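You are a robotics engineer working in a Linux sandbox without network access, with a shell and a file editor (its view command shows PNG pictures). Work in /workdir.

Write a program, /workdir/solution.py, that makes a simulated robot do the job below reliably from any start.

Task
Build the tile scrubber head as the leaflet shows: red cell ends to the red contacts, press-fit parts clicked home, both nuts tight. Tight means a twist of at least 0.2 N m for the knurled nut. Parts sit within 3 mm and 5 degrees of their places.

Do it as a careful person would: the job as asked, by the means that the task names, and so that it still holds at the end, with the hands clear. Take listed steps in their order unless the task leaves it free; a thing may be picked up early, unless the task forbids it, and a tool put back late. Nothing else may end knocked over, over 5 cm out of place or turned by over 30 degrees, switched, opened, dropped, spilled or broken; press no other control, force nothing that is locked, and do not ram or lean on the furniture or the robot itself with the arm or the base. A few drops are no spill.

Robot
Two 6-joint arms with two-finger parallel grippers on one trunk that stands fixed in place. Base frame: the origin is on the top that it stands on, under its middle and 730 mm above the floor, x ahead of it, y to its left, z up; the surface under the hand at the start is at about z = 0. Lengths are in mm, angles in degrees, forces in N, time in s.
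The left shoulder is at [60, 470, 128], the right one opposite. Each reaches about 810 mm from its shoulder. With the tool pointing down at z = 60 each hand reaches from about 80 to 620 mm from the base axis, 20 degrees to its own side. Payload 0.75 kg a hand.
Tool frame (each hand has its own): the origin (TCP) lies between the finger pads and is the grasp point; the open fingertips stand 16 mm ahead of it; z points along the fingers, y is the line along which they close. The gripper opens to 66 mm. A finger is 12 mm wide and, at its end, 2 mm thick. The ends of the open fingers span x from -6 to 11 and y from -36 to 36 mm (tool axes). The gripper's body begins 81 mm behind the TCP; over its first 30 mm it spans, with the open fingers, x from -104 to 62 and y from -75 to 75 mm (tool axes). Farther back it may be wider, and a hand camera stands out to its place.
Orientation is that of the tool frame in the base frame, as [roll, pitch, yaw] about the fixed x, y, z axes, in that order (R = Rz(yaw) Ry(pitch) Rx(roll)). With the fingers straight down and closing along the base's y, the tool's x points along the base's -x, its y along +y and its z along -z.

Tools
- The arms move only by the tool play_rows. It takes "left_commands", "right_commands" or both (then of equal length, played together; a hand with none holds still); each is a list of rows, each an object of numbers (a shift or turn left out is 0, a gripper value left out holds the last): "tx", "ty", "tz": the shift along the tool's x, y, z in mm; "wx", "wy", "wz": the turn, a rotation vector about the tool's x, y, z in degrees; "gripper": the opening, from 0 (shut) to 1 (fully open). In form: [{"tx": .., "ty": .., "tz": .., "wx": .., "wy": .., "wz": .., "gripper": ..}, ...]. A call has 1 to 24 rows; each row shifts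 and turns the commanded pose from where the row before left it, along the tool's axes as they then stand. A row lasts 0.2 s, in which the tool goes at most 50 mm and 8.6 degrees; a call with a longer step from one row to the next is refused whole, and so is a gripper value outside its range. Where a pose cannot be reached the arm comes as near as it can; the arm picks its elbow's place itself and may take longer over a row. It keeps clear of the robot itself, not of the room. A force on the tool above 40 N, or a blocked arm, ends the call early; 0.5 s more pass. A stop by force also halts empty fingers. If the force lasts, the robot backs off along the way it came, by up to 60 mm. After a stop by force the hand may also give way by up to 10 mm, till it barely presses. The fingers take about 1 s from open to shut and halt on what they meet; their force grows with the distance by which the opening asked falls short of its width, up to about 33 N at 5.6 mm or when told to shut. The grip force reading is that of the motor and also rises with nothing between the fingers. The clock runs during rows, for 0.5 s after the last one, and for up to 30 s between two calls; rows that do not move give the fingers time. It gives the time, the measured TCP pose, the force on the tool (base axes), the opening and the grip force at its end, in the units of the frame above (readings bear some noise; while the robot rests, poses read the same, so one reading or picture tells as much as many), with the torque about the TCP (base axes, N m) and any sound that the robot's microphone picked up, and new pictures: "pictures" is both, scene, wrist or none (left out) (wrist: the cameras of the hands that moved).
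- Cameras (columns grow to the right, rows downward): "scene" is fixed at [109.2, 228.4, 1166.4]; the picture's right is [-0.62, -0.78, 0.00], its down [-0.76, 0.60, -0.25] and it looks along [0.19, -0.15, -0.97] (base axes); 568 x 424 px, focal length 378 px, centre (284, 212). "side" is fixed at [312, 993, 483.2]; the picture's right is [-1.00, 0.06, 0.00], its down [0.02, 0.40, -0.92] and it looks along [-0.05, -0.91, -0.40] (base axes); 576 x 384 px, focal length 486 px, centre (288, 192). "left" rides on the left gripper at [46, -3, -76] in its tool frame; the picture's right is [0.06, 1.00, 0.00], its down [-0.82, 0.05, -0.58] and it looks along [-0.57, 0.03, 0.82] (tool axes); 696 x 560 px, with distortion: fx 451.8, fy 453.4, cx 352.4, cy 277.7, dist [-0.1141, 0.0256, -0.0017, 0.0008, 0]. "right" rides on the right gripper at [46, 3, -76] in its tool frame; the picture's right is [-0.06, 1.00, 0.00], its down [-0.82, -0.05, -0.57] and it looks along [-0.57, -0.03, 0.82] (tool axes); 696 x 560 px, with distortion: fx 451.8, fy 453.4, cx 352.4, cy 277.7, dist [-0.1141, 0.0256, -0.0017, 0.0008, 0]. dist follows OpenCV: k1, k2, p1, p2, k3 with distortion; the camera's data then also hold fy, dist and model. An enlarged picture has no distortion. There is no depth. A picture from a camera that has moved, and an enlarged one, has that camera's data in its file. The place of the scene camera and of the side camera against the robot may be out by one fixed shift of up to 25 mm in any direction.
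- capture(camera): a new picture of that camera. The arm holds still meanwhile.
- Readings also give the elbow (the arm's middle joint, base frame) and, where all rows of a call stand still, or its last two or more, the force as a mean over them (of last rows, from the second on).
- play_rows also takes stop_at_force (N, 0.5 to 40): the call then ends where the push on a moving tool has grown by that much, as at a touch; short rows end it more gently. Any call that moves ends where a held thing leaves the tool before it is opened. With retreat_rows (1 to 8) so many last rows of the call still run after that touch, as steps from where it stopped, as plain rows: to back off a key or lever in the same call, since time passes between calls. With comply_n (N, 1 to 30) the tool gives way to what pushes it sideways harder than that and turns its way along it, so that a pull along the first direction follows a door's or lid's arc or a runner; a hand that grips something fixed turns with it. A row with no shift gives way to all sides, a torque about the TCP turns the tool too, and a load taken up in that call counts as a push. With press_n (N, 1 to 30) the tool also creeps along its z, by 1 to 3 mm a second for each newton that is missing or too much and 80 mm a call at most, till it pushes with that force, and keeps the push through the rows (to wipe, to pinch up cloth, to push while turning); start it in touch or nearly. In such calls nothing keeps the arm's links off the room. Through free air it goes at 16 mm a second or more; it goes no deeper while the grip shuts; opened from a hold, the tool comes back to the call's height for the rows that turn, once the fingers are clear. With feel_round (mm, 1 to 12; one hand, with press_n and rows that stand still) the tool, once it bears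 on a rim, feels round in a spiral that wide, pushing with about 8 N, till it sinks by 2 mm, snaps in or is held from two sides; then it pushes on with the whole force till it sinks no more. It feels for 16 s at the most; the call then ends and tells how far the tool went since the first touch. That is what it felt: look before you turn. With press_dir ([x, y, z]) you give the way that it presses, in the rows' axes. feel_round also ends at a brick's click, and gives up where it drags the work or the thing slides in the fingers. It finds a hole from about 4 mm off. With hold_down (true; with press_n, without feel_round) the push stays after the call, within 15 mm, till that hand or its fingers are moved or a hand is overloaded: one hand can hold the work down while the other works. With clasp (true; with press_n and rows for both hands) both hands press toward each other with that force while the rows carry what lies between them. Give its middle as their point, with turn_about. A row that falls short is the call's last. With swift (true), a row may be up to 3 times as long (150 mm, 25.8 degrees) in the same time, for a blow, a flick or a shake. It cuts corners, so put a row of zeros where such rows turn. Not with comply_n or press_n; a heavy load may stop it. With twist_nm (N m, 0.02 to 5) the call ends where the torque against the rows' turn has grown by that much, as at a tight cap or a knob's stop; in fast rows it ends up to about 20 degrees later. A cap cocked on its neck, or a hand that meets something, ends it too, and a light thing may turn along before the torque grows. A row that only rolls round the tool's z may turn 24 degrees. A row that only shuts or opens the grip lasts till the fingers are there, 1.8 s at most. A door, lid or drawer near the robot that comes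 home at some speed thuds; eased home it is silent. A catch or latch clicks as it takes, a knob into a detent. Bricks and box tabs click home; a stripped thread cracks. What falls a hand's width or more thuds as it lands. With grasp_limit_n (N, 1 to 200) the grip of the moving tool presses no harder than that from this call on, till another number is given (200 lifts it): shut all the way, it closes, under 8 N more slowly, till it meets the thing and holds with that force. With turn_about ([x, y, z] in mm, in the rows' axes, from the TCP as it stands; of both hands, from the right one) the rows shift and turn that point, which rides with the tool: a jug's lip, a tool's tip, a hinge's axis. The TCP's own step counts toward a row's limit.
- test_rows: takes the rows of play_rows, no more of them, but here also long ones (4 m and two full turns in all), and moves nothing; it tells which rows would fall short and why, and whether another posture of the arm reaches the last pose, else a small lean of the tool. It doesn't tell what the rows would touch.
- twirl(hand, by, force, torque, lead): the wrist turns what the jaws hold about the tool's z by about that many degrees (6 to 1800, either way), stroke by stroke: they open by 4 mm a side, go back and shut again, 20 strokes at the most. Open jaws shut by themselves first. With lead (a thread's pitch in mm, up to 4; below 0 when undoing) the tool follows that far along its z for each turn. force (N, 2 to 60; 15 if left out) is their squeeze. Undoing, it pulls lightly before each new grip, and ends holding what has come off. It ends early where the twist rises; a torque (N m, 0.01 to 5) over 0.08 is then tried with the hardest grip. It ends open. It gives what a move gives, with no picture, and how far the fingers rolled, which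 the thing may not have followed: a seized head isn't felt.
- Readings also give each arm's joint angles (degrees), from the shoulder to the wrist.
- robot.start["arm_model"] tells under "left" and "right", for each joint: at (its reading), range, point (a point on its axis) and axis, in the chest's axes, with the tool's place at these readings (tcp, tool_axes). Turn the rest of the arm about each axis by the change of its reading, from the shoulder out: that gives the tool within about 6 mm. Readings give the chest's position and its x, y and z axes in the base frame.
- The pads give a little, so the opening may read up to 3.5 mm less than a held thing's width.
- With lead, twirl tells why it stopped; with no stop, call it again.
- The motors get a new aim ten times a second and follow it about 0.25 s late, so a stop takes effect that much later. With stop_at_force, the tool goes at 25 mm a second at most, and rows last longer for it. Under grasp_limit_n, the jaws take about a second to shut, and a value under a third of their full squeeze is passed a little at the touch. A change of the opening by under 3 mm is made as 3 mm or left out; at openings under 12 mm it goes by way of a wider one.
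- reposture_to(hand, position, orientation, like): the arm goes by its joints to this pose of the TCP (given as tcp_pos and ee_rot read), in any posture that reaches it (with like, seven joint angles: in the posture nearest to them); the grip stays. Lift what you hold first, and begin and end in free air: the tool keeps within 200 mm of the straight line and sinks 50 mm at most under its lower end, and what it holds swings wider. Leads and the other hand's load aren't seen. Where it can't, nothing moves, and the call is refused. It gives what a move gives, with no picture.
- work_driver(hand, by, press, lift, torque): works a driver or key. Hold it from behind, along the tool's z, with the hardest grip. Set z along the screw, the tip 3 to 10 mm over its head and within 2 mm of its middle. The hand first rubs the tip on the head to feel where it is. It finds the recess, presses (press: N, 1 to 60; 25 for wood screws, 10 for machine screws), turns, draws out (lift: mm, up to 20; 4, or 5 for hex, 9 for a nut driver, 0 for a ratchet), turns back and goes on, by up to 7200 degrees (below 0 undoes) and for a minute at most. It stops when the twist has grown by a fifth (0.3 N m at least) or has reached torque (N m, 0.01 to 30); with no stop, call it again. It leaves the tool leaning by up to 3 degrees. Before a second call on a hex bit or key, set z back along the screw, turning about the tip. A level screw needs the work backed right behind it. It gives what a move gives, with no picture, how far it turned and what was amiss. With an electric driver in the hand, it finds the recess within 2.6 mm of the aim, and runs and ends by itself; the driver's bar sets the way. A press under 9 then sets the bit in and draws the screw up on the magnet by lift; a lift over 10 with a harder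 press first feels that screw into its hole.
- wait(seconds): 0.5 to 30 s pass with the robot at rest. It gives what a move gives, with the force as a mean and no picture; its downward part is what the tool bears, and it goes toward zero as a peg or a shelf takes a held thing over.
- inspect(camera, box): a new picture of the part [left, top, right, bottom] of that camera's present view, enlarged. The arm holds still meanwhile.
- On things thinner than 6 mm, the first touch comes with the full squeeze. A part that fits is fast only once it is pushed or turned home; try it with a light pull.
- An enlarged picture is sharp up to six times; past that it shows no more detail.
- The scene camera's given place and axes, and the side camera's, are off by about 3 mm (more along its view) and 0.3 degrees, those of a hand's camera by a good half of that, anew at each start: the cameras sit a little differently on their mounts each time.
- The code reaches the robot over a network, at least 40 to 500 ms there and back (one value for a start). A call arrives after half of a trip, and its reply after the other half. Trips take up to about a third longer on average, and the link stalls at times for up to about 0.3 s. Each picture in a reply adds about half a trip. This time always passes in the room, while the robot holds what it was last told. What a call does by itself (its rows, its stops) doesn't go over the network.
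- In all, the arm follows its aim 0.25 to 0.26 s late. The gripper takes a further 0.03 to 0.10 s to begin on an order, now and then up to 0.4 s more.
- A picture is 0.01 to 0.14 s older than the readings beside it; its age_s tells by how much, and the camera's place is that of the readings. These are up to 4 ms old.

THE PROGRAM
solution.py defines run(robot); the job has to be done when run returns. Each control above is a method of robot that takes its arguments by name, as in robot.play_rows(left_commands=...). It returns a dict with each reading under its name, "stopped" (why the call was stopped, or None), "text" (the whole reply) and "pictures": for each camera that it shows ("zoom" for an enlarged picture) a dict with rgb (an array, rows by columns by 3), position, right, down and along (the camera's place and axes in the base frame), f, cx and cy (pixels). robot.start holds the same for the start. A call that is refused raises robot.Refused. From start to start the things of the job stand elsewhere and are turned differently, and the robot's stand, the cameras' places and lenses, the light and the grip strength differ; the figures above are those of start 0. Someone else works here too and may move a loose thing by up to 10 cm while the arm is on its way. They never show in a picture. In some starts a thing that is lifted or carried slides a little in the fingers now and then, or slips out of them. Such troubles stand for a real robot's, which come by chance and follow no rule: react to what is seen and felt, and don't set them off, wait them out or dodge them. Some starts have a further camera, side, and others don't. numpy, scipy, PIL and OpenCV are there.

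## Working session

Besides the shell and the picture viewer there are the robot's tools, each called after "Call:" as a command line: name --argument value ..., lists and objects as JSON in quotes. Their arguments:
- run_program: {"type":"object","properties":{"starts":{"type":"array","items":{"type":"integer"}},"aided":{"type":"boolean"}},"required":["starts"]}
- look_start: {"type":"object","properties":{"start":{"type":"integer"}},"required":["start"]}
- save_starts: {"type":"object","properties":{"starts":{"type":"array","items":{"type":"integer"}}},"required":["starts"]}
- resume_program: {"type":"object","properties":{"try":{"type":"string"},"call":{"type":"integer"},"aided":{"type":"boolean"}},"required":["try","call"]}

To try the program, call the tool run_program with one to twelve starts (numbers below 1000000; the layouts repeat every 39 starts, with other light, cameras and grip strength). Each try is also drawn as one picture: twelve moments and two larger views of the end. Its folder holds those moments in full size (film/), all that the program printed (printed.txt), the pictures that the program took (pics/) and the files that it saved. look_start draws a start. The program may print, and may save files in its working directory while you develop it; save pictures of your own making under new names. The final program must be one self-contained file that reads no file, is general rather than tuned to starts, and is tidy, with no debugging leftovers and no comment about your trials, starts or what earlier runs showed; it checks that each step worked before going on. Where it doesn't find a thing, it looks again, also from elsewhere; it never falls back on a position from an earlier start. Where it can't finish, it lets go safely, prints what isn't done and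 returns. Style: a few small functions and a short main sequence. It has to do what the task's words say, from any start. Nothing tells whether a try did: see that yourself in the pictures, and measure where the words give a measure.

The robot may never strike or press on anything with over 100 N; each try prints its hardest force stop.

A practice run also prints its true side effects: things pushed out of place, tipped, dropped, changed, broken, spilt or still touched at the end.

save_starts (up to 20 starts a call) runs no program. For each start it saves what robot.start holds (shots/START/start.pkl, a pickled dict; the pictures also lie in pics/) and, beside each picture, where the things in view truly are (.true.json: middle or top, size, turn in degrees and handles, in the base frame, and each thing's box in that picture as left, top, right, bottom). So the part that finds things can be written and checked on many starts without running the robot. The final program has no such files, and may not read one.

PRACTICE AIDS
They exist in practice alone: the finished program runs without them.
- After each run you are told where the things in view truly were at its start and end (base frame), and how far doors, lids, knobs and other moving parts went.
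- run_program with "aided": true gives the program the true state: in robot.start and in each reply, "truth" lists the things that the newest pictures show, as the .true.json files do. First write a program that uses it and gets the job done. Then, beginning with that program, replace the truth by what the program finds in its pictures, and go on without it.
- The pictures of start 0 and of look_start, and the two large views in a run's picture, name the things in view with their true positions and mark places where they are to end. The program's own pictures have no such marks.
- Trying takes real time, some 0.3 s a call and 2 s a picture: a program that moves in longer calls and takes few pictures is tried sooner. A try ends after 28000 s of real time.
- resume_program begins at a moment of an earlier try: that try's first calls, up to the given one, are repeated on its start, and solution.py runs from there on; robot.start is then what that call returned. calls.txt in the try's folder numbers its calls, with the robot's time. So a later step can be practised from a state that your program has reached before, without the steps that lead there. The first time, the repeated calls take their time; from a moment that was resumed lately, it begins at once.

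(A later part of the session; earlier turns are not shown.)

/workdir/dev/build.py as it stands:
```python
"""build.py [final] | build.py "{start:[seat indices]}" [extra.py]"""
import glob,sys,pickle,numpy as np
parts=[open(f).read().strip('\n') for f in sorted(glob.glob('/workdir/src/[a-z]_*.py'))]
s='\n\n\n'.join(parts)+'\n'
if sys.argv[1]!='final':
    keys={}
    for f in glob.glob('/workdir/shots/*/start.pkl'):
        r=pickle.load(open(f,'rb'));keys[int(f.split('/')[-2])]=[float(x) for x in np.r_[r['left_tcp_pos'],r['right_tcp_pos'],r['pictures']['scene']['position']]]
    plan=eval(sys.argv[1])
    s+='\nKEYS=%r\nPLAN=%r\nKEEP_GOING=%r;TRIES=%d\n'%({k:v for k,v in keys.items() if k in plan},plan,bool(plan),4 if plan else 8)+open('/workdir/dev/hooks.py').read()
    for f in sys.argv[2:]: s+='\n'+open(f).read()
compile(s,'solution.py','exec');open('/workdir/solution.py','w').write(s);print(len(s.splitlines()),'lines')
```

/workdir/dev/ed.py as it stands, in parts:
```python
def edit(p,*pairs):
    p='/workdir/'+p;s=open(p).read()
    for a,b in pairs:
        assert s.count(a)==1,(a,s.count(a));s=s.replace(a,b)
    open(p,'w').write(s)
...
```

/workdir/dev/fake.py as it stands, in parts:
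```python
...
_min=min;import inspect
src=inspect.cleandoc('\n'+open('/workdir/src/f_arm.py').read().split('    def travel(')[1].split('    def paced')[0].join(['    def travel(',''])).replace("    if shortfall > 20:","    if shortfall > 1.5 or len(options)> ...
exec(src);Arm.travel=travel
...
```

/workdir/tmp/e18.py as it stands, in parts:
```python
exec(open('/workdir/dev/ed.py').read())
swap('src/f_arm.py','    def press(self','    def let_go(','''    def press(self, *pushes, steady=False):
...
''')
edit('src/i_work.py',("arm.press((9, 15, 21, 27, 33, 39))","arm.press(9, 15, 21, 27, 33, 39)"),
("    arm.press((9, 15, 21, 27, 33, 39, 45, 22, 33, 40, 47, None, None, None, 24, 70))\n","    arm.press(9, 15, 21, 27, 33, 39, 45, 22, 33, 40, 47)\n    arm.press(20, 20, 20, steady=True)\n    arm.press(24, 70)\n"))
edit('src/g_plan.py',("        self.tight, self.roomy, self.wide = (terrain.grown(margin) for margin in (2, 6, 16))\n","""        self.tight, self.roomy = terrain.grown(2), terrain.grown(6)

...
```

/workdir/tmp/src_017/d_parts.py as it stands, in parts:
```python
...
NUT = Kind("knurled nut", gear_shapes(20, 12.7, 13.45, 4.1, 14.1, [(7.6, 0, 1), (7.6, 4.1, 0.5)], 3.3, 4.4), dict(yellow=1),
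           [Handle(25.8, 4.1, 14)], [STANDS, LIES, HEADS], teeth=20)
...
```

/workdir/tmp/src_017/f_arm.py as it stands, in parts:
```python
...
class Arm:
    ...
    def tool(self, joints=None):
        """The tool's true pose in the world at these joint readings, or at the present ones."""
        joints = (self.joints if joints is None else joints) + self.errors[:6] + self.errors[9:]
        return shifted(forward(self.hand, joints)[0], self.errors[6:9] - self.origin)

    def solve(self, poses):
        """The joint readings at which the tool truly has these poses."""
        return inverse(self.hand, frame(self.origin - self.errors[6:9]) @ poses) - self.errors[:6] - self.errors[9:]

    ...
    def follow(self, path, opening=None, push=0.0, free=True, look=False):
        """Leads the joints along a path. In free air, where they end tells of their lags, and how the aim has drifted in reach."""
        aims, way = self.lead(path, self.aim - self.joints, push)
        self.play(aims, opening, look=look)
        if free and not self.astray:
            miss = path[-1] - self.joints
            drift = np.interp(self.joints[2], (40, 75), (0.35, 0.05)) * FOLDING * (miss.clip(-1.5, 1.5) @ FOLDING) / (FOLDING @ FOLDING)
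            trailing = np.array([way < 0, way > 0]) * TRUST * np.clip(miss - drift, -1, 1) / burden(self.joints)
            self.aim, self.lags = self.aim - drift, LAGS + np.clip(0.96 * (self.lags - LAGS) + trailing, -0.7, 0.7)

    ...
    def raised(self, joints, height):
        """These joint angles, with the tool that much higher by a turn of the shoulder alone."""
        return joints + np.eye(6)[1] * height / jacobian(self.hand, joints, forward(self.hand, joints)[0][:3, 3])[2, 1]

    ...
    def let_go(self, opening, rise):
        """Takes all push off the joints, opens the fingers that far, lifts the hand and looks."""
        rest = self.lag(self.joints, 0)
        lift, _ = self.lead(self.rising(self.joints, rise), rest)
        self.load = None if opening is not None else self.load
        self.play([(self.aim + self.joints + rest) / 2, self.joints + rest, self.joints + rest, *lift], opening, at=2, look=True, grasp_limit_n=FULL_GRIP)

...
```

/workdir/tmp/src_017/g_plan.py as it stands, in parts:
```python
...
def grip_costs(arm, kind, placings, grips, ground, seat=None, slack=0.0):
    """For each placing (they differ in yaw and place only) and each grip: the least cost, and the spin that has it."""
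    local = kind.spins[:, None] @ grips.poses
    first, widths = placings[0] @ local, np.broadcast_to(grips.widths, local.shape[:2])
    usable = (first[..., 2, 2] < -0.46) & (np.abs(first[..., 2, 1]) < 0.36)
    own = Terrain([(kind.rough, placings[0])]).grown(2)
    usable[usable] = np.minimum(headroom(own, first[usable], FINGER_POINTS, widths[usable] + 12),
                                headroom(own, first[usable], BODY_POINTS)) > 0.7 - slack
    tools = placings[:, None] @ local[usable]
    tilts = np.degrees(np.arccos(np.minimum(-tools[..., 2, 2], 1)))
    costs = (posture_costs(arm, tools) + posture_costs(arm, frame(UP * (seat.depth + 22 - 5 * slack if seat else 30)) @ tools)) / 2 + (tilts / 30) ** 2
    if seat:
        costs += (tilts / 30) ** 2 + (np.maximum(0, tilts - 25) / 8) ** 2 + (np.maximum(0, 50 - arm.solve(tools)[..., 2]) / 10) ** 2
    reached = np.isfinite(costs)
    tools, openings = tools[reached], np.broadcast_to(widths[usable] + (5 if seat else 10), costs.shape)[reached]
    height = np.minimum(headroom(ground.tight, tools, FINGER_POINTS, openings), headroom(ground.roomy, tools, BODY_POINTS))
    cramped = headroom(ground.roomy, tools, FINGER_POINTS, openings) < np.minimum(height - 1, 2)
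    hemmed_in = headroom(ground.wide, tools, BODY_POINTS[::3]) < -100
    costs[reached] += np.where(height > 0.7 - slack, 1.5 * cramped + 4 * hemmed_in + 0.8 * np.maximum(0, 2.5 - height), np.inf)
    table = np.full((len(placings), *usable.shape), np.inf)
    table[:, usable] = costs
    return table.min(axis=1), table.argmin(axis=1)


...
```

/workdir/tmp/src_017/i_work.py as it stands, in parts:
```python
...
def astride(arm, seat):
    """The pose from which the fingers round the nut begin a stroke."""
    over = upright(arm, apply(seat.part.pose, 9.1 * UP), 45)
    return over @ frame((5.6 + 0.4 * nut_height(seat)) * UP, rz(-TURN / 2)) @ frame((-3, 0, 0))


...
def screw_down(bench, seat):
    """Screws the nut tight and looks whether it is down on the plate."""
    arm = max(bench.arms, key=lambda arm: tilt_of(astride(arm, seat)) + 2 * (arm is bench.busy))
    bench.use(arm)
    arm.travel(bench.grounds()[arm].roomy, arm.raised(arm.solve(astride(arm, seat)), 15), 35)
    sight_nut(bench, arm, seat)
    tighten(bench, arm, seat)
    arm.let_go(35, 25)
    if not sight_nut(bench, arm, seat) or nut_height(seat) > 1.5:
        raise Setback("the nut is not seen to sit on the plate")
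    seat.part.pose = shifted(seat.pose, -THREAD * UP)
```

View /workdir/tmp/a.png

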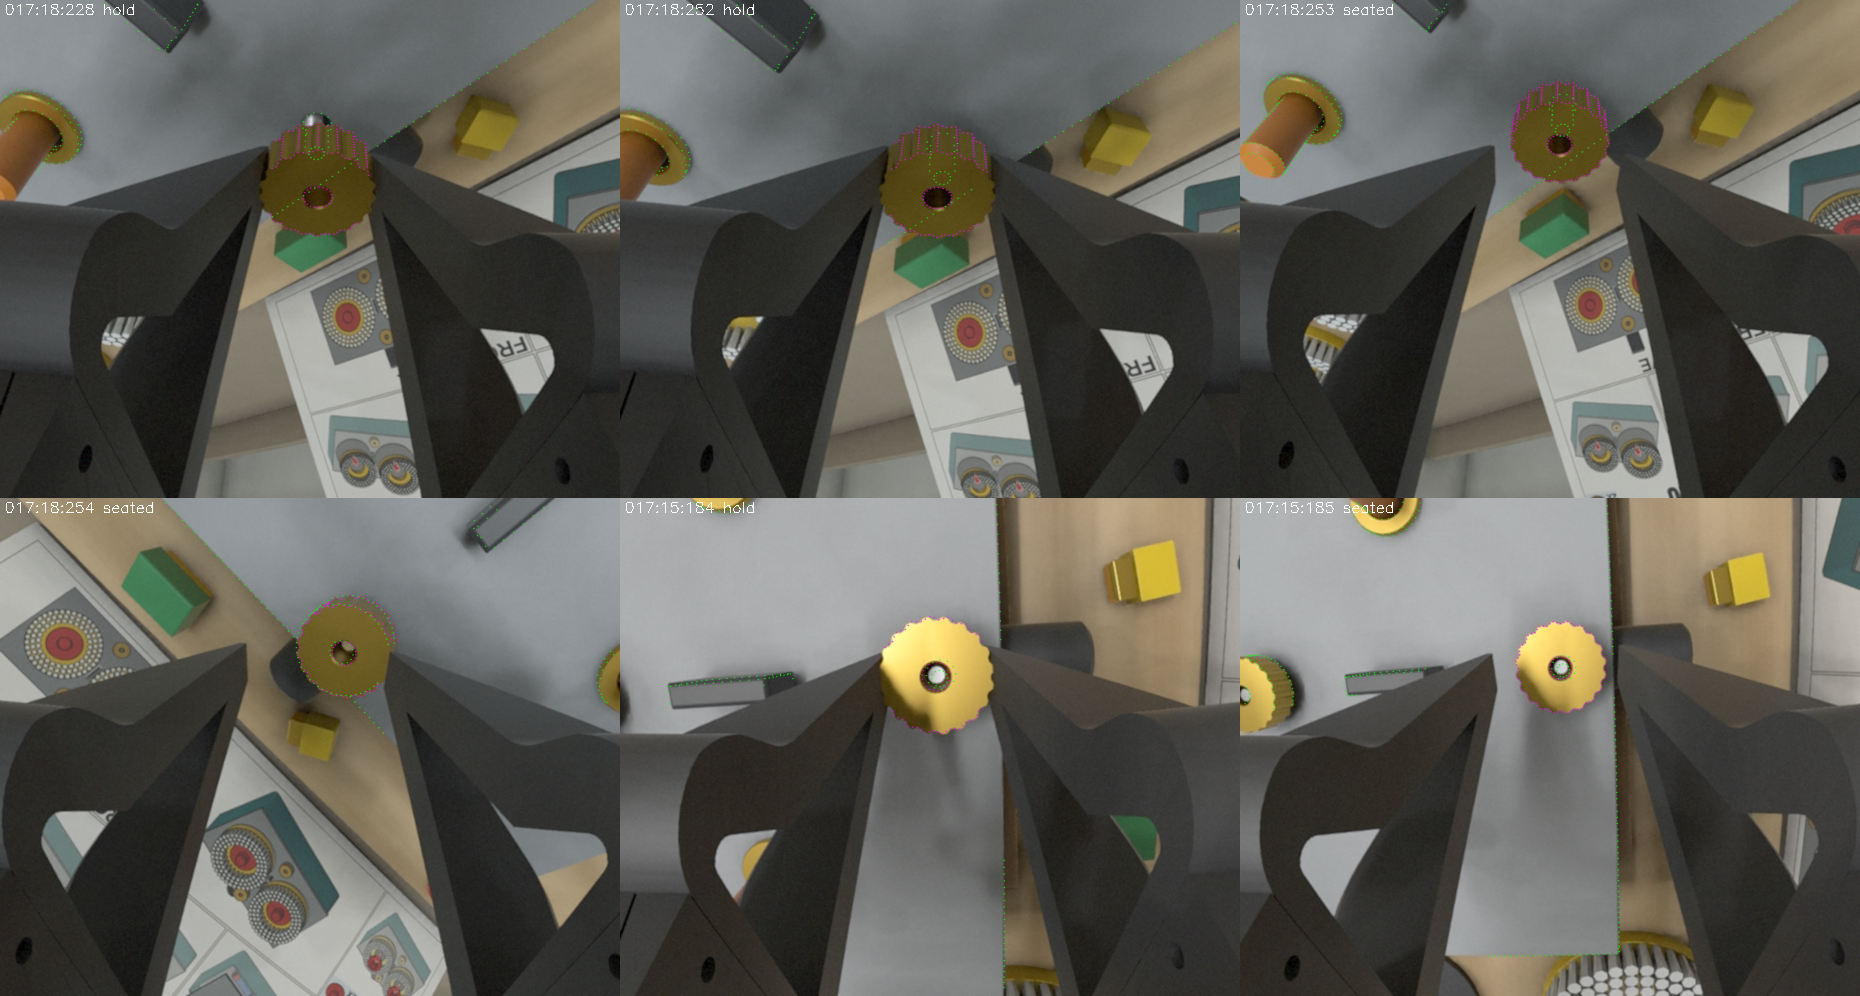

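```bash
cd /workdir && for d in runs/016_start* runs/017_start*; do awk -v d=${d#runs/} '/ PART /{p=$4} p==12&&/place SEAT/&&!q{q=$0; sub(/.*SEAT/,"",q)} p==12&&/wiggle$/{w++} p==12&&/lined up/{l++} p==12&&/SETBACK/{s=s" "$5} END{print d, q, "lineups",l,"wiggles",w+0, s}' $d/trace.txt; done | cut -c1-190; for s in 15 5; do echo == $s; awk '/PART 12/{p=1} p' runs/017_start$s/trace.txt | grep "roll\|SEEN\|stroke\|dip" | tail -n +4 | cut -c1-125 | head -34; done
```

```text
016_start1  tooltilt 7 q [47. 45. 44. -0. 85.  4.] lineups 1 wiggles 1 
016_start10  tooltilt 21 q [ 47.  32.  69.   2.  57. -17.] lineups 1 wiggles 1 
016_start13  tooltilt 7 q [52. 35. 61. -1. 76. 24.] lineups 1 wiggles 0 
016_start14  tooltilt 14 q [ 51.  47.  41.  -3.  78. -14.] lineups 3 wiggles 2  wiggle tighten let_go
016_start15  tooltilt 14 q [52. 50. 35. -2. 81.  4.] lineups 6 wiggles 3  wiggle wiggle roll roll roll roll
016_start16  tooltilt 15 q [ 49.  48.  40.   0.  80. -11.] lineups 1 wiggles 0  tighten let_go
016_start17  lineups  wiggles 0 
016_start18  tooltilt 15 q [49. 46. 42.  1. 79.  7.] lineups 1 wiggles 0 
016_start3  tooltilt 15 q [50. 46. 42. -2. 78.  5.] lineups 2 wiggles 0  roll sight_nut
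016_start5  tooltilt 15 q [50. 45. 45. -0. 74.  6.] lineups 1 wiggles 0  roll
016_start7  tooltilt 6 q [48. 44. 45. -1. 83.  4.] lineups 1 wiggles 1  roll
016_start8  tooltilt 15 q [50. 46. 43. -1. 77. 17.] lineups 1 wiggles 0  tighten roll
017_start1  lineups  wiggles 0 
017_start15  tooltilt 23 q [ 45.  43.  49.  16.  70. 129.] lineups 1 wiggles 1 
017_start18  tooltilt 14 q [49. 46. 43.  1. 78.  5.] lineups 6 wiggles 7  wiggle wiggle enter tighten
017_start3  tooltilt 33 q [  57.   38.   63.  -25.   58. -125.] lineups 1 wiggles 0  let_go
017_start5  tooltilt 15 q [50. 45. 45. -1. 74.  6.] lineups 1 wiggles 1 
017_start7  tooltilt 25 q [  55.   47.   43.   -9.   67. -150.] lineups 1 wiggles 1 
== 15
 182  423.2   stroke from [ 0.8 -1.5 -2.6] to [ 0.1 -0.5 -3.2] [ 0.7 -0.4 -0.1]
 183  425.7   dip 8.8 push 2 went [-0.7  0.2 -3.5] F [-8.7 -8.1  3. ]
 185  433.1   SEEN s0.79 e55 [-0.1  0.9  0.5 -1.  -1.7 -0. ]
 189  454.5   SEEN s0.69 e65 [ 0.4 -0.5  0.2 -0.4  0.2  0. ]
 190  456.6   stroke from [-0.1  2.1 11.6] to [-0.4  1.1 -1.6] [ 0.4 -0.  -0.2]
 191  460.1   roll 180 J6 -92.8 tip [55.2 -3.4 72. ] w26.2 M 0.07 F [-8.2, 6.9, -2.4] 12.0
 192  463.1   roll -180 J6 86.4 tip [59.  -0.6 69.5] w35.0 M -0.06 F [-7.8, 10.1, -4.2] 0.1
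 192  463.1   SEEN s0.67 e65 [ 0.3  0.4 -1.  -1.   0.2 -0. ]
 193  466.8   roll 180 J6 -92.8 tip [57.2 -1.7 69.8] w25.5 M 0.06 F [-12.3, 12.4, -3.1] 11.9
 194  469.9   roll -180 J6 86.3 tip [58.4 -1.8 69.4] w35.3 M -0.04 F [12.1, -13.9, 2.3] 0.0
 194  469.9   SEEN s0.65 e64 [ 0.5  0.4 -1.8 -1.6 -0.   0. ]
 195  472.0   stroke from [-2.2 -2.1  0.1] to [-1.2  1.4 -1. ] [ 0.4  0.2 -0.3]
 196  475.4   roll 180 J6 -92.3 tip [58.2 -1.3 67.9] w25.2 M 0.01 F [15.0, -19.5, 6.3] 11.2
 197  478.4   roll -180 J6 86.6 tip [60.9  2.7 68.6] w35.3 M -0.04 F [1.9, -1.7, -0.6] 0.0
 197  478.4   SEEN s0.66 e65 [ 0.2  0.4 -2.1 -0.7  0.5 -0. ]
 198  482.0   roll 180 J6 -92.5 tip [56.9 -0.7 71.1] w25.5 M 0.06 F [-12.9, 12.8, -7.8] 11.5
 199  485.0   roll -180 J6 86.5 tip [60.2  1.3 70.4] w35.3 M -0.07 F [8.1, -9.1, 2.1] 0.0
 199  485.0   SEEN s0.68 e66 [ 0.2  0.4 -2.7 -1.   0.3  0. ]
 200  488.9   roll 180 J6 -92.2 tip [57.1 -1.3 69.7] w25.5 M 0.04 F [14.1, -19.5, 6.4] 11.9
 201  491.9   roll -180 J6 86.3 tip [59.9  1.6 70.9] w35.7 M -0.09 F [3.1, -4.6, 0.8] 0.1
 201  491.9   SEEN s0.67 e65 [ 0.3  0.2 -3.  -1.7 -0.2  0. ]
 202  493.7   dip 2.1 push 0 went [-0.1 -0.  -2.7] F [ 11.3 -13.7  12.5]
 203  497.3   roll 180 J6 -92.7 tip [56.  -1.2 71.3] w25.9 M 0.09 F [-4.9, 2.7, -0.1] 12.7
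 204  500.3   roll -180 J6 86.0 tip [59.4  1.2 70.7] w34.6 M -0.08 F [11.5, -13.5, 3.3] 0.1
 204  500.3   SEEN s0.66 e64 [ 0.3  0.3 -3.7 -1.4 -0.1 -0. ]
 205  502.1   dip 2.3 push 0 went [ 0.6  0.7 -2.6] F [ 7.6 -7.5  9.8]
 206  505.5   roll 180 J6 -93.2 tip [55.8 -1.2 70.2] w25.9 M 0.06 F [-2.6, 1.2, -2.7] 13.1
 207  508.5   roll -180 J6 85.7 tip [59.   1.2 73.1] w34.6 M -0.06 F [-8.3, 9.8, -4.6] 0.0
 207  508.5   SEEN s0.65 e62 [ 0.3  0.3 -4.2 -1.3  0.2 -0. ]
 208  510.4   dip 5.0 push 0 went [ 0.4  0.5 -5. ] F [ 7.8 -7.2  8.3]
 209  513.9   roll 180 J6 -93.5 tip [56.1 -0.6 70.5] w25.5 M 0.05 F [-6.8, 5.1, 0.7] 12.3
 210  516.9   roll -180 J6 85.4 tip [58.4  1.5 69.9] w35.7 M -0.05 F [2.2, -1.6, -0.6] 0.0
 210  516.9   SEEN s0.65 e63 [ 0.2  0.3 -4.5 -1.5 -0.1 -0. ]
 211  518.4   dip 1.9 push 0 went [-0.5  0.6 -1.7] F [-10.8  14.   -1.3]
== 5
 169  452.3   SEEN s0.74 e60 [ 1.1 -0.6 -0.8 -0.6 -0.2  0. ]
 170  454.5   stroke from [ 1.4 -1.  19.4] to [0.4 1.  1.3] [-0.  -0.1  0.1]
 171  457.8   roll 180 J6 -89.8 tip [55.5 -1.5 72.4] w26.2 M 0.05 F [-10.7, 9.5, 0.1] 11.4
 172  461.0   roll -180 J6 88.8 tip [58.8  0.9 72.2] w35.1 M -0.03 F [1.2, -3.4, 2.4] 0.1
 172  461.0   SEEN s0.72 e73 [ 0.7 -0.7 -0.3 -1.1 -0.6  0. ]
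 173  462.8   dip 2.2 push 0 went [-0.1 -0.1 -3.1] F [ 4.9 -6.7  5.8]
 174  466.4   roll 180 J6 -90.6 tip [56.  -1.1 71.9] w25.8 M 0.07 F [-16.3, 16.8, -4.2] 12.8
 175  469.5   roll -180 J6 88.7 tip [59.   0.7 71.6] w34.8 M -0.02 F [-4.4, 6.0, -2.0] 0.0
 175  469.5   SEEN s0.72 e73 [ 0.6 -0.6 -0.8 -0.4 -0.2  0. ]
 176  471.4   dip 2.2 push 0 went [-0.2  0.6 -3.1] F [-12.9  14.6   0. ]
 177  474.8   roll 180 J6 -90.5 tip [56.5 -1.6 69.2] w25.6 M 0.06 F [2.1, -4.2, 1.3] 12.6
 178  477.9   roll -180 J6 88.0 tip [59.3  1.8 69.1] w35.7 M -0.07 F [-9.3, 10.9, -3.7] 0.0
 178  477.9   SEEN s0.71 e72 [ 0.6 -0.7 -1.3 -0.5 -0.2 -0. ]
 179  481.8   roll 180 J6 -90.5 tip [56.4 -1.3 69.8] w25.6 M 0.07 F [-1.3, -1.3, 1.0] 12.4
 180  484.9   roll -180 J6 88.5 tip [59.6  3.1 70.8] w35.7 M -0.05 F [-16.3, 19.2, -6.4] 0.1
 180  484.9   SEEN s0.71 e68 [ 1.5  0.8 -3.  -1.  -0.5  0. ]
 181  488.8   roll 180 J6 -90.4 tip [56.5 -1.3 69.6] w25.6 M 0.06 F [-3.1, 2.0, -0.3] 12.4
 182  491.9   roll -180 J6 88.4 tip [59.   0.6 69.7] w34.8 M -0.03 F [0.0, -0.5, 0.2] 0.0
 182  491.9   SEEN s0.72 e71 [ 0.5 -0.9 -2.1 -1.3 -0.5  0. ]
 183  495.6   roll 180 J6 -90.6 tip [55.7 -1.7 69.8] w25.8 M 0.05 F [-9.1, 7.8, 0.4] 13.2
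 184  498.7   roll -180 J6 88.5 tip [59.5  0.2 72.5] w34.8 M -0.03 F [-8.3, 9.4, -2.5] 0.0
 184  498.7   SEEN s0.71 e73 [ 0.6 -0.9 -2.6 -1.1 -0.5  0. ]
 185  500.9   dip 4.2 push 0 went [-0.3  0.6 -4. ] F [-5.3  5.1  3.2]
 186  504.4   roll 180 J6 -90.5 tip [55.4 -2.8 67.6] w25.8 M 0.11 F [6.8, -11.9, 8.2] 12.9
 187  507.5   roll -180 J6 88.0 tip [61.4  1.7 68.4] w34.8 M -0.00 F [10.6, -11.2, 6.7] 0.0
 187  507.5   SEEN s0.69 e72 [ 1.4 -1.4 -4.2 -1.  -0.  -0. ]
 188  511.3   roll 180 J6 -90.6 tip [55.1 -3.  67.7] w25.8 M 0.06 F [-3.4, 0.9, 0.7] 12.2
 189  514.5   roll -180 J6 88.1 tip [60.   1.3 68.9] w34.8 M 0.00 F [-1.6, 2.5, -0.9] 0.2
 189  514.5   SEEN s0.70 e70 [ 1.4 -1.2 -4.6 -0.3  0.2 -0. ]
 190  516.1   roll 0 J6 88.4 tip [60.4  1.1 68.5] w25.8 M -0.04 F [-8.3, 9.2, -0.5] 32.9
 191  517.0   roll 20 J6 69.3 tip [60.7  0.5 69.4] w25.8 M 0.10 F [-9.3, 11.2, -0.6] 32.8
 192  517.9   roll 20 J6 49.6 tip [60.7 -1.  69.6] w25.6 M 0.07 F [-1.9, 1.7, -0.7] 33.2
 193  518.8   roll 20 J6 29.5 tip [60.5 -2.  70.7] w25.3 M 0.09 F [-9.4, 9.5, -0.5] 33.1
 194  519.7   roll 20 J6 9.4 tip [59.5 -3.2 71.7] w24.9 M 0.07 F [-5.1, 3.5, -3.8] 33.3
```

```bash
cd /workdir && cat > tmp/e19.py <<'E'
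exec(open('/workdir/dev/ed.py').read())
edit('src/g_plan.py',
("""(np.maximum(0, 50 - arm.solve(tools)[..., 2]) / 10) ** 2
""","""(np.maximum(0, 50 - arm.solve(tools)[..., 2]) / 10) ** 2
        costs += 30 * (kind is NUT) * np.maximum(0, tools[..., 2, :3] @ arm.mount[:3, 2] + 0.8)  # a nut is best seen from straight above
"""))
edit('src/f_arm.py',
("        if free and not self.astray:\n","        if free and not self.astray and (self.tool() - self.tool(path[-1]))[2, 3] < 10:\n"))
edit('src/i_work.py',
("arm.raised(arm.solve(astride(arm, seat)), 15), 35)","arm.raised(arm.solve(astride(arm, seat)), 15), 43)"),
("    arm.let_go(35, 25)\n","    arm.let_go(43, 25)\n"))
E
python3 tmp/e19.py && (python3 dev/fake.py 0 1 2 3 4 > tmp/f0.txt 2>&1 & python3 dev/fake.py 5 6 7 8 9 > tmp/f1.txt 2>&1; wait); grep -h -i "error\|setback\|RANGE\|ELBOW\|Trace\|fail" tmp/f0.txt tmp/f1.txt | head; grep -h -A1 "pick knurled" tmp/f0.txt tmp/f1.txt | grep -v "^--" | paste - - | grep seat | sed 's/pick knurled nut//; s/t=.*//' | cut -c1-170
```

```text
  SETBACK motor min() iterable argument is empty
   tilt 0 at [-157. -173.    7.]: right w26 tooltilt 0 inhand 0 q [ 60.  10. 116.  -0.  54. -45.] cost 0.4	     -> seat tooltilt 0 [  60.   43.   48.    0.   90. -135.] 
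   tilt 0 at [ -2. 434.   7.]: left w26 tooltilt 15 inhand 15 q [  5.  17. 108.  -0.  71.  -0.] cost 2.0	     -> seat tooltilt 15 [  54.   47.   42.   -9.   80. -141.] 
   tilt 90 at [-212.   90.   -4.]: left w26 tooltilt 60 inhand 30 q [ 96.  24. 125. -93.  53. 143.] cost 12.5	     -> seat tooltilt 30 [ 55.  30.  76.  21.  51. 135.] 
   tilt 0 at [-146. -213.    7.]: right w26 tooltilt 15 inhand 15 q [ 48.   9. 119.   1.  67.   3.] cost 1.0	     -> seat tooltilt 15 [ 43.  40.  53.  11.  76. 132.] 
   tilt 90 at [-212.   60.   -4.]: left w26 tooltilt 60 inhand 30 q [ 98.  22. 129. -93.  53. 146.] cost 12.7	     -> seat tooltilt 30 [  66.   22.   90.  -24.   47. -131
   tilt 90 at [-212.  -60.   -4.]: right w26 tooltilt 60 inhand 30 q [ 97.  24. 126. -92.  53. 144.] cost 12.4	     -> seat tooltilt 30 [  58.   39.   60.  -23.   60. -12
   tilt 0 at [-106.  151.    7.]: left w26 tooltilt 0 inhand 0 q [ 54.  16. 106.   0.  57.  72.] cost 0.3	     -> seat tooltilt 0 [  59.   42.   50.   -0.   89. -136.] 
   tilt 90 at [-212.  -60.   -4.]: right w26 tooltilt 60 inhand 30 q [ 96.  23. 127. -94.  53. 145.] cost 12.7	     -> seat tooltilt 30 [ 45.  36.  66.  18.  53. 143.] 
   tilt 0 at [-130. -137.    7.]: right w26 tooltilt 8 inhand 7 q [59. 23. 95. -0. 69. -3.] cost 0.5	     -> seat tooltilt 8 [  62.   41.   52.   -6.   83. -132.] 
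   tilt 0 at [-96. 165.   7.]: left w26 tooltilt 15 inhand 15 q [ 53.  23.  97.  -5.  74. -17.] cost 1.3	     -> seat tooltilt 15 [  52.   45.   45.   -9.   78. -142.] 
   tilt 0 at [-142. -122.    7.]: right w26 tooltilt 0 inhand 0 q [ 61.  17. 106.  -0.  58.  64.] cost 0.3	     -> seat tooltilt 0 [  60.   41.   51.    0.   88. -135.] 
   tilt 0 at [-130.  137.    7.]: left w26 tooltilt 22 inhand 23 q [ 64.  29.  89.  -9.  83. -21.] cost 2.0	     -> seat tooltilt 23 [  56.   42.   53.  -16.   69. -136.]
   tilt 0 at [-148. -132.    7.]: right w26 tooltilt 0 inhand 0 q [ 61.  15. 108.  -0.  57. -67.] cost 0.3	     -> seat tooltilt 0 [  59.   42.   48.    0.   89. -136.] 
   tilt 0 at [-108.  156.    7.]: left w26 tooltilt 22 inhand 23 q [ 64.  23.  99. -21.  71. -51.] cost 2.2	     -> seat tooltilt 23 [  55.   43.   50.  -15.   70. -137.]
   tilt 0 at [-130. -137.    7.]: right w26 tooltilt 0 inhand 0 q [ 55.   9. 117.   0.  54. 128.] cost 0.3	     -> seat tooltilt 0 [57. 32. 66.  0. 82. -3.] 
   tilt 90 at [-173.  182.   -4.]: left w26 tooltilt 60 inhand 30 q [ 94.  26. 121. -66.  70. 136.] cost 12.2	     -> seat tooltilt 30 [ 46.  47.  45.  22.  67. 131.] 
   tilt 0 at [-126. -127.    7.]: right w26 tooltilt 0 inhand 0 q [  58.   18.  104.   -0.   58. -131.] cost 0.4	     -> seat tooltilt 0 [  59.   43.   48.    0.   90. -1
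   tilt 0 at [-140.  139.    7.]: left w26 tooltilt 22 inhand 22 q [ 63.  30.  88.  -8.  84. -19.] cost 2.0	     -> seat tooltilt 23 [  55.   44.   48.  -15.   71. -137.]
   tilt 0 at [-130.  137.    7.]: left w26 tooltilt 0 inhand 0 q [ 56.  16. 107.  -0.  57.  43.] cost 0.3	     -> seat tooltilt 0 [  58.   41.   51.    0.   88. -137.] 
   tilt 0 at [-157. -146.    7.]: left w26 tooltilt 23 inhand 22 q [  77.   51.   48.  -15.   63. -138.] cost 2.1	     -> seat tooltilt 23 [  54.   42.   52.  -15.   69. 
```

```bash
cd /workdir && for s in 15 18 5 7 3; do echo "== $s"; awk '/ PART /{p=$4} (p==11||p==12)&&/  roll /{if($4==0||($4>0&&$4<100)){m=$0; sub(/.* M /,"",m); split(m,a," "); printf "%s%s", ($4==0?" |"p": ":" "), a[1]}} END{print ""}' runs/017_start$s/trace.txt | cut -c1-700; done; echo; awk '/PART 7/{p=1} p' runs/017_start1/trace.txt | grep "dip\|HEARD\|STOP\|TAMP\|TRIAL" | cut -c1-120 | tail -26
```

```text
== 15
 |11: -0.07 0.06 0.06 -0.00 0.04 0.06 0.03 0.07 0.06 0.03 |11: -0.03 0.04 0.03 0.03 0.04 0.05 0.05 0.08 0.07 0.11 |11: -0.09 0.05 0.05 0.05 0.05 0.06 0.06 0.04 0.06 0.06 |11: -0.04 0.02 0.04 0.02 0.04 0.09 0.05 0.06 0.13 0.45 |11: 0.03 0.22 0.16 0.44 |12: -0.00 0.08 0.08 0.05 0.10 0.13 0.15 0.11 0.07 0.06 |12: 0.02 0.04 0.07 0.05 0.11 0.14 0.13 0.15 0.14 0.05 0.06 |12: -0.02 0.06 0.04 0.06 0.12 0.17 0.09 0.14 0.06 0.18 0.39 |12: -0.01 0.28 0.18 0.45
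== 18
 |11: -0.06 0.03 0.04 0.06 0.08 0.05 0.04 0.04 0.05 0.05 |11: -0.08 0.02 0.06 0.06 0.07 -0.00 0.06 0.03 0.04 0.06 |11: 0.03 0.02 -0.00 0.04 -0.01 0.02 0.05 0.05 0.06 0.02 |11: 0.00 0.04 0.03 0.02 0.06 0.05 0.08 0.06 0.09 0.08 |11: 0.01 0.32 0.42
== 5
 |11: 0.00 0.04 0.06 0.02 0.06 0.07 0.11 0.08 0.12 0.06 |11: 0.00 0.01 0.05 -0.00 0.08 0.06 0.07 0.05 0.08 0.09 |11: 0.03 0.05 0.00 0.05 0.03 0.09 0.03 0.06 0.06 0.05 |11: -0.07 0.10 0.02 0.01 -0.01 0.07 0.09 0.14 0.40 |11: -0.08 0.49 |12: -0.04 0.10 0.07 0.09 0.07 0.15 0.16 0.15 0.13 0.10 0.09 |12: -0.02 0.05 0.08 0.05 0.03 0.12 0.12 0.13 0.09 0.14 |12: 0.00 0.08 0.06 0.07 0.02 0.18 0.17 0.16 0.19 0.20 0.19 0.08 0.04 0.14 |12: -0.02 0.10 0.05 0.03 0.11 0.15 0.17 0.16 0.16 0.14 0.11 0.09 0.07 |12: 0.01 0.05 0.08 0.05 0.03 0.11 0.15 0.13 0.13 0.35 0.47 |12: -0.00 0.26 0.43
== 7
 |11: -0.02 0.07 0.07 0.06 0.05 0.02 0.05 0.07 0.05 0.06 |11: 0.01 0.09 0.04 0.07 0.10 0.04 0.03 0.09 0.03 0.06 |11: -0.01 0.06 0.06 0.05 0.07 0.06 0.04 0.04 0.07 0.06 |11: -0.00 0.07 0.06 0.08 0.03 0.07 0.05 0.05 0.06 0.24 |11: -0.07 0.47 |12: -0.06 0.04 0.09 0.06 0.08 0.07 0.08 0.07 0.07 0.08 |12: -0.03 0.05 0.07 0.06 0.03 0.07 0.12 0.07 0.12 0.05 |12: 0.02 0.04 0.07 0.06 0.04 0.07 0.10 0.07 0.09 0.08 |12: -0.02 0.07 0.05 0.09 0.31 0.45 |12: 0.01 0.23 0.52
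== 3
 |11: -0.06 0.08 0.06 0.05 0.05 0.07 0.04 0.06 0.03 0.04 |11: -0.03 0.06 0.08 0.08 0.07 0.06 0.05 0.07 0.08 0.04 |11: 0.02 0.05 0.06 0.07 0.04 0.04 0.04 0.01 0.11 0.26 |11: 0.03 0.51 |12: -0.07 0.07 0.03 0.08 -0.03 0.16 0.25 0.14 0.20 0.18 0.16 0.13 0.13 |12: 0.07 0.07 0.03 0.05 0.06 0.08 0.18 0.21 0.14 0.13 0.09 |12: -0.04 0.11 0.09 0.07 0.01 0.14 0.17 0.15 0.15 0.14 0.10 0.08 |12: 0.00 0.03 0.04 0.02 0.05 0.19 0.17 0.18 0.18 0.20 0.22 0.14 0.09 0.12 |12: -0.02 0.12 0.05 0.10 0.08 0.14 0.21 0.20 0.16 0.14 0.12 0.18 |12: -0.02 0.06 0.06 0.10 0.31 0.44 |12: 0.01 0.23 0.35 0.55

  61  183.5   dip 14.6 push 2 went [  0.5   0.4 -13.1] F [-2.3  3.4  3.4]
  63  187.5   dip 1.0 push 9 went [-0.3  0.2 -0. ] F [ 11.9 -17.5  18.8]
  64  188.7   dip 1.0 push 15 went [-0.2  0.1  0.1] F [ 15.2 -19.7  22.8]
  65  189.9   dip 1.0 push 21 went [-0.1  0.4 -1.4] F [ 1.6 -2.  21.1]
  66  190.9 STOPPED stopped in row 2 (left hand): the force on the tool passed its limit at 40 N (the readings
  66  190.9 SETBACK in dip stopped in row 2 (left hand): the force on the tool passed its limit at 40 N (the readings
  67  192.3 STOPPED stopped in row 3 (left hand): the force on the tool passed its limit at 40 N (the readings
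  67  192.3 SETBACK in dip stopped in row 3 (left hand): the force on the tool passed its limit at 40 N (the readings
  68  193.4 STOPPED stopped in row 3 (left hand): the force on the tool passed its limit at 40 N (the readings
  68  193.4 SETBACK in dip stopped in row 3 (left hand): the force on the tool passed its limit at 40 N (the readings
  69  196.2  TAMP
  78  218.5   dip 6.4 push 2 went [-0.3 -0.5 -3.6] F [-15.8 -20.2   1. ]
  79  219.5   dip 1.0 push 9 went [-0.2 -0.4 -0.4] F [13.2 16.  19.3]
  80  220.5   dip 1.0 push 15 went [-0.5 -0.3 -0.3] F [ 4.2  5.1 18.5]
  81  221.5   dip 1.0 push 21 went [-0.  -0.1 -0. ] F [ 1.1  1.  19.7]
  82  222.5   dip 1.0 push 27 went [-0.1 -0.1 -0.1] F [14.5 16.1 31.7]
  83  223.5 HEARD snap
  83  223.5   dip 1.0 push 33 went [ 0.4 -0.1 -0.4] F [-6.4 -8.4 22.4]
```

```bash
cd /workdir && cp -r src tmp/src_018 && python3 dev/build.py "{}"
```

```text
2226 lines
```

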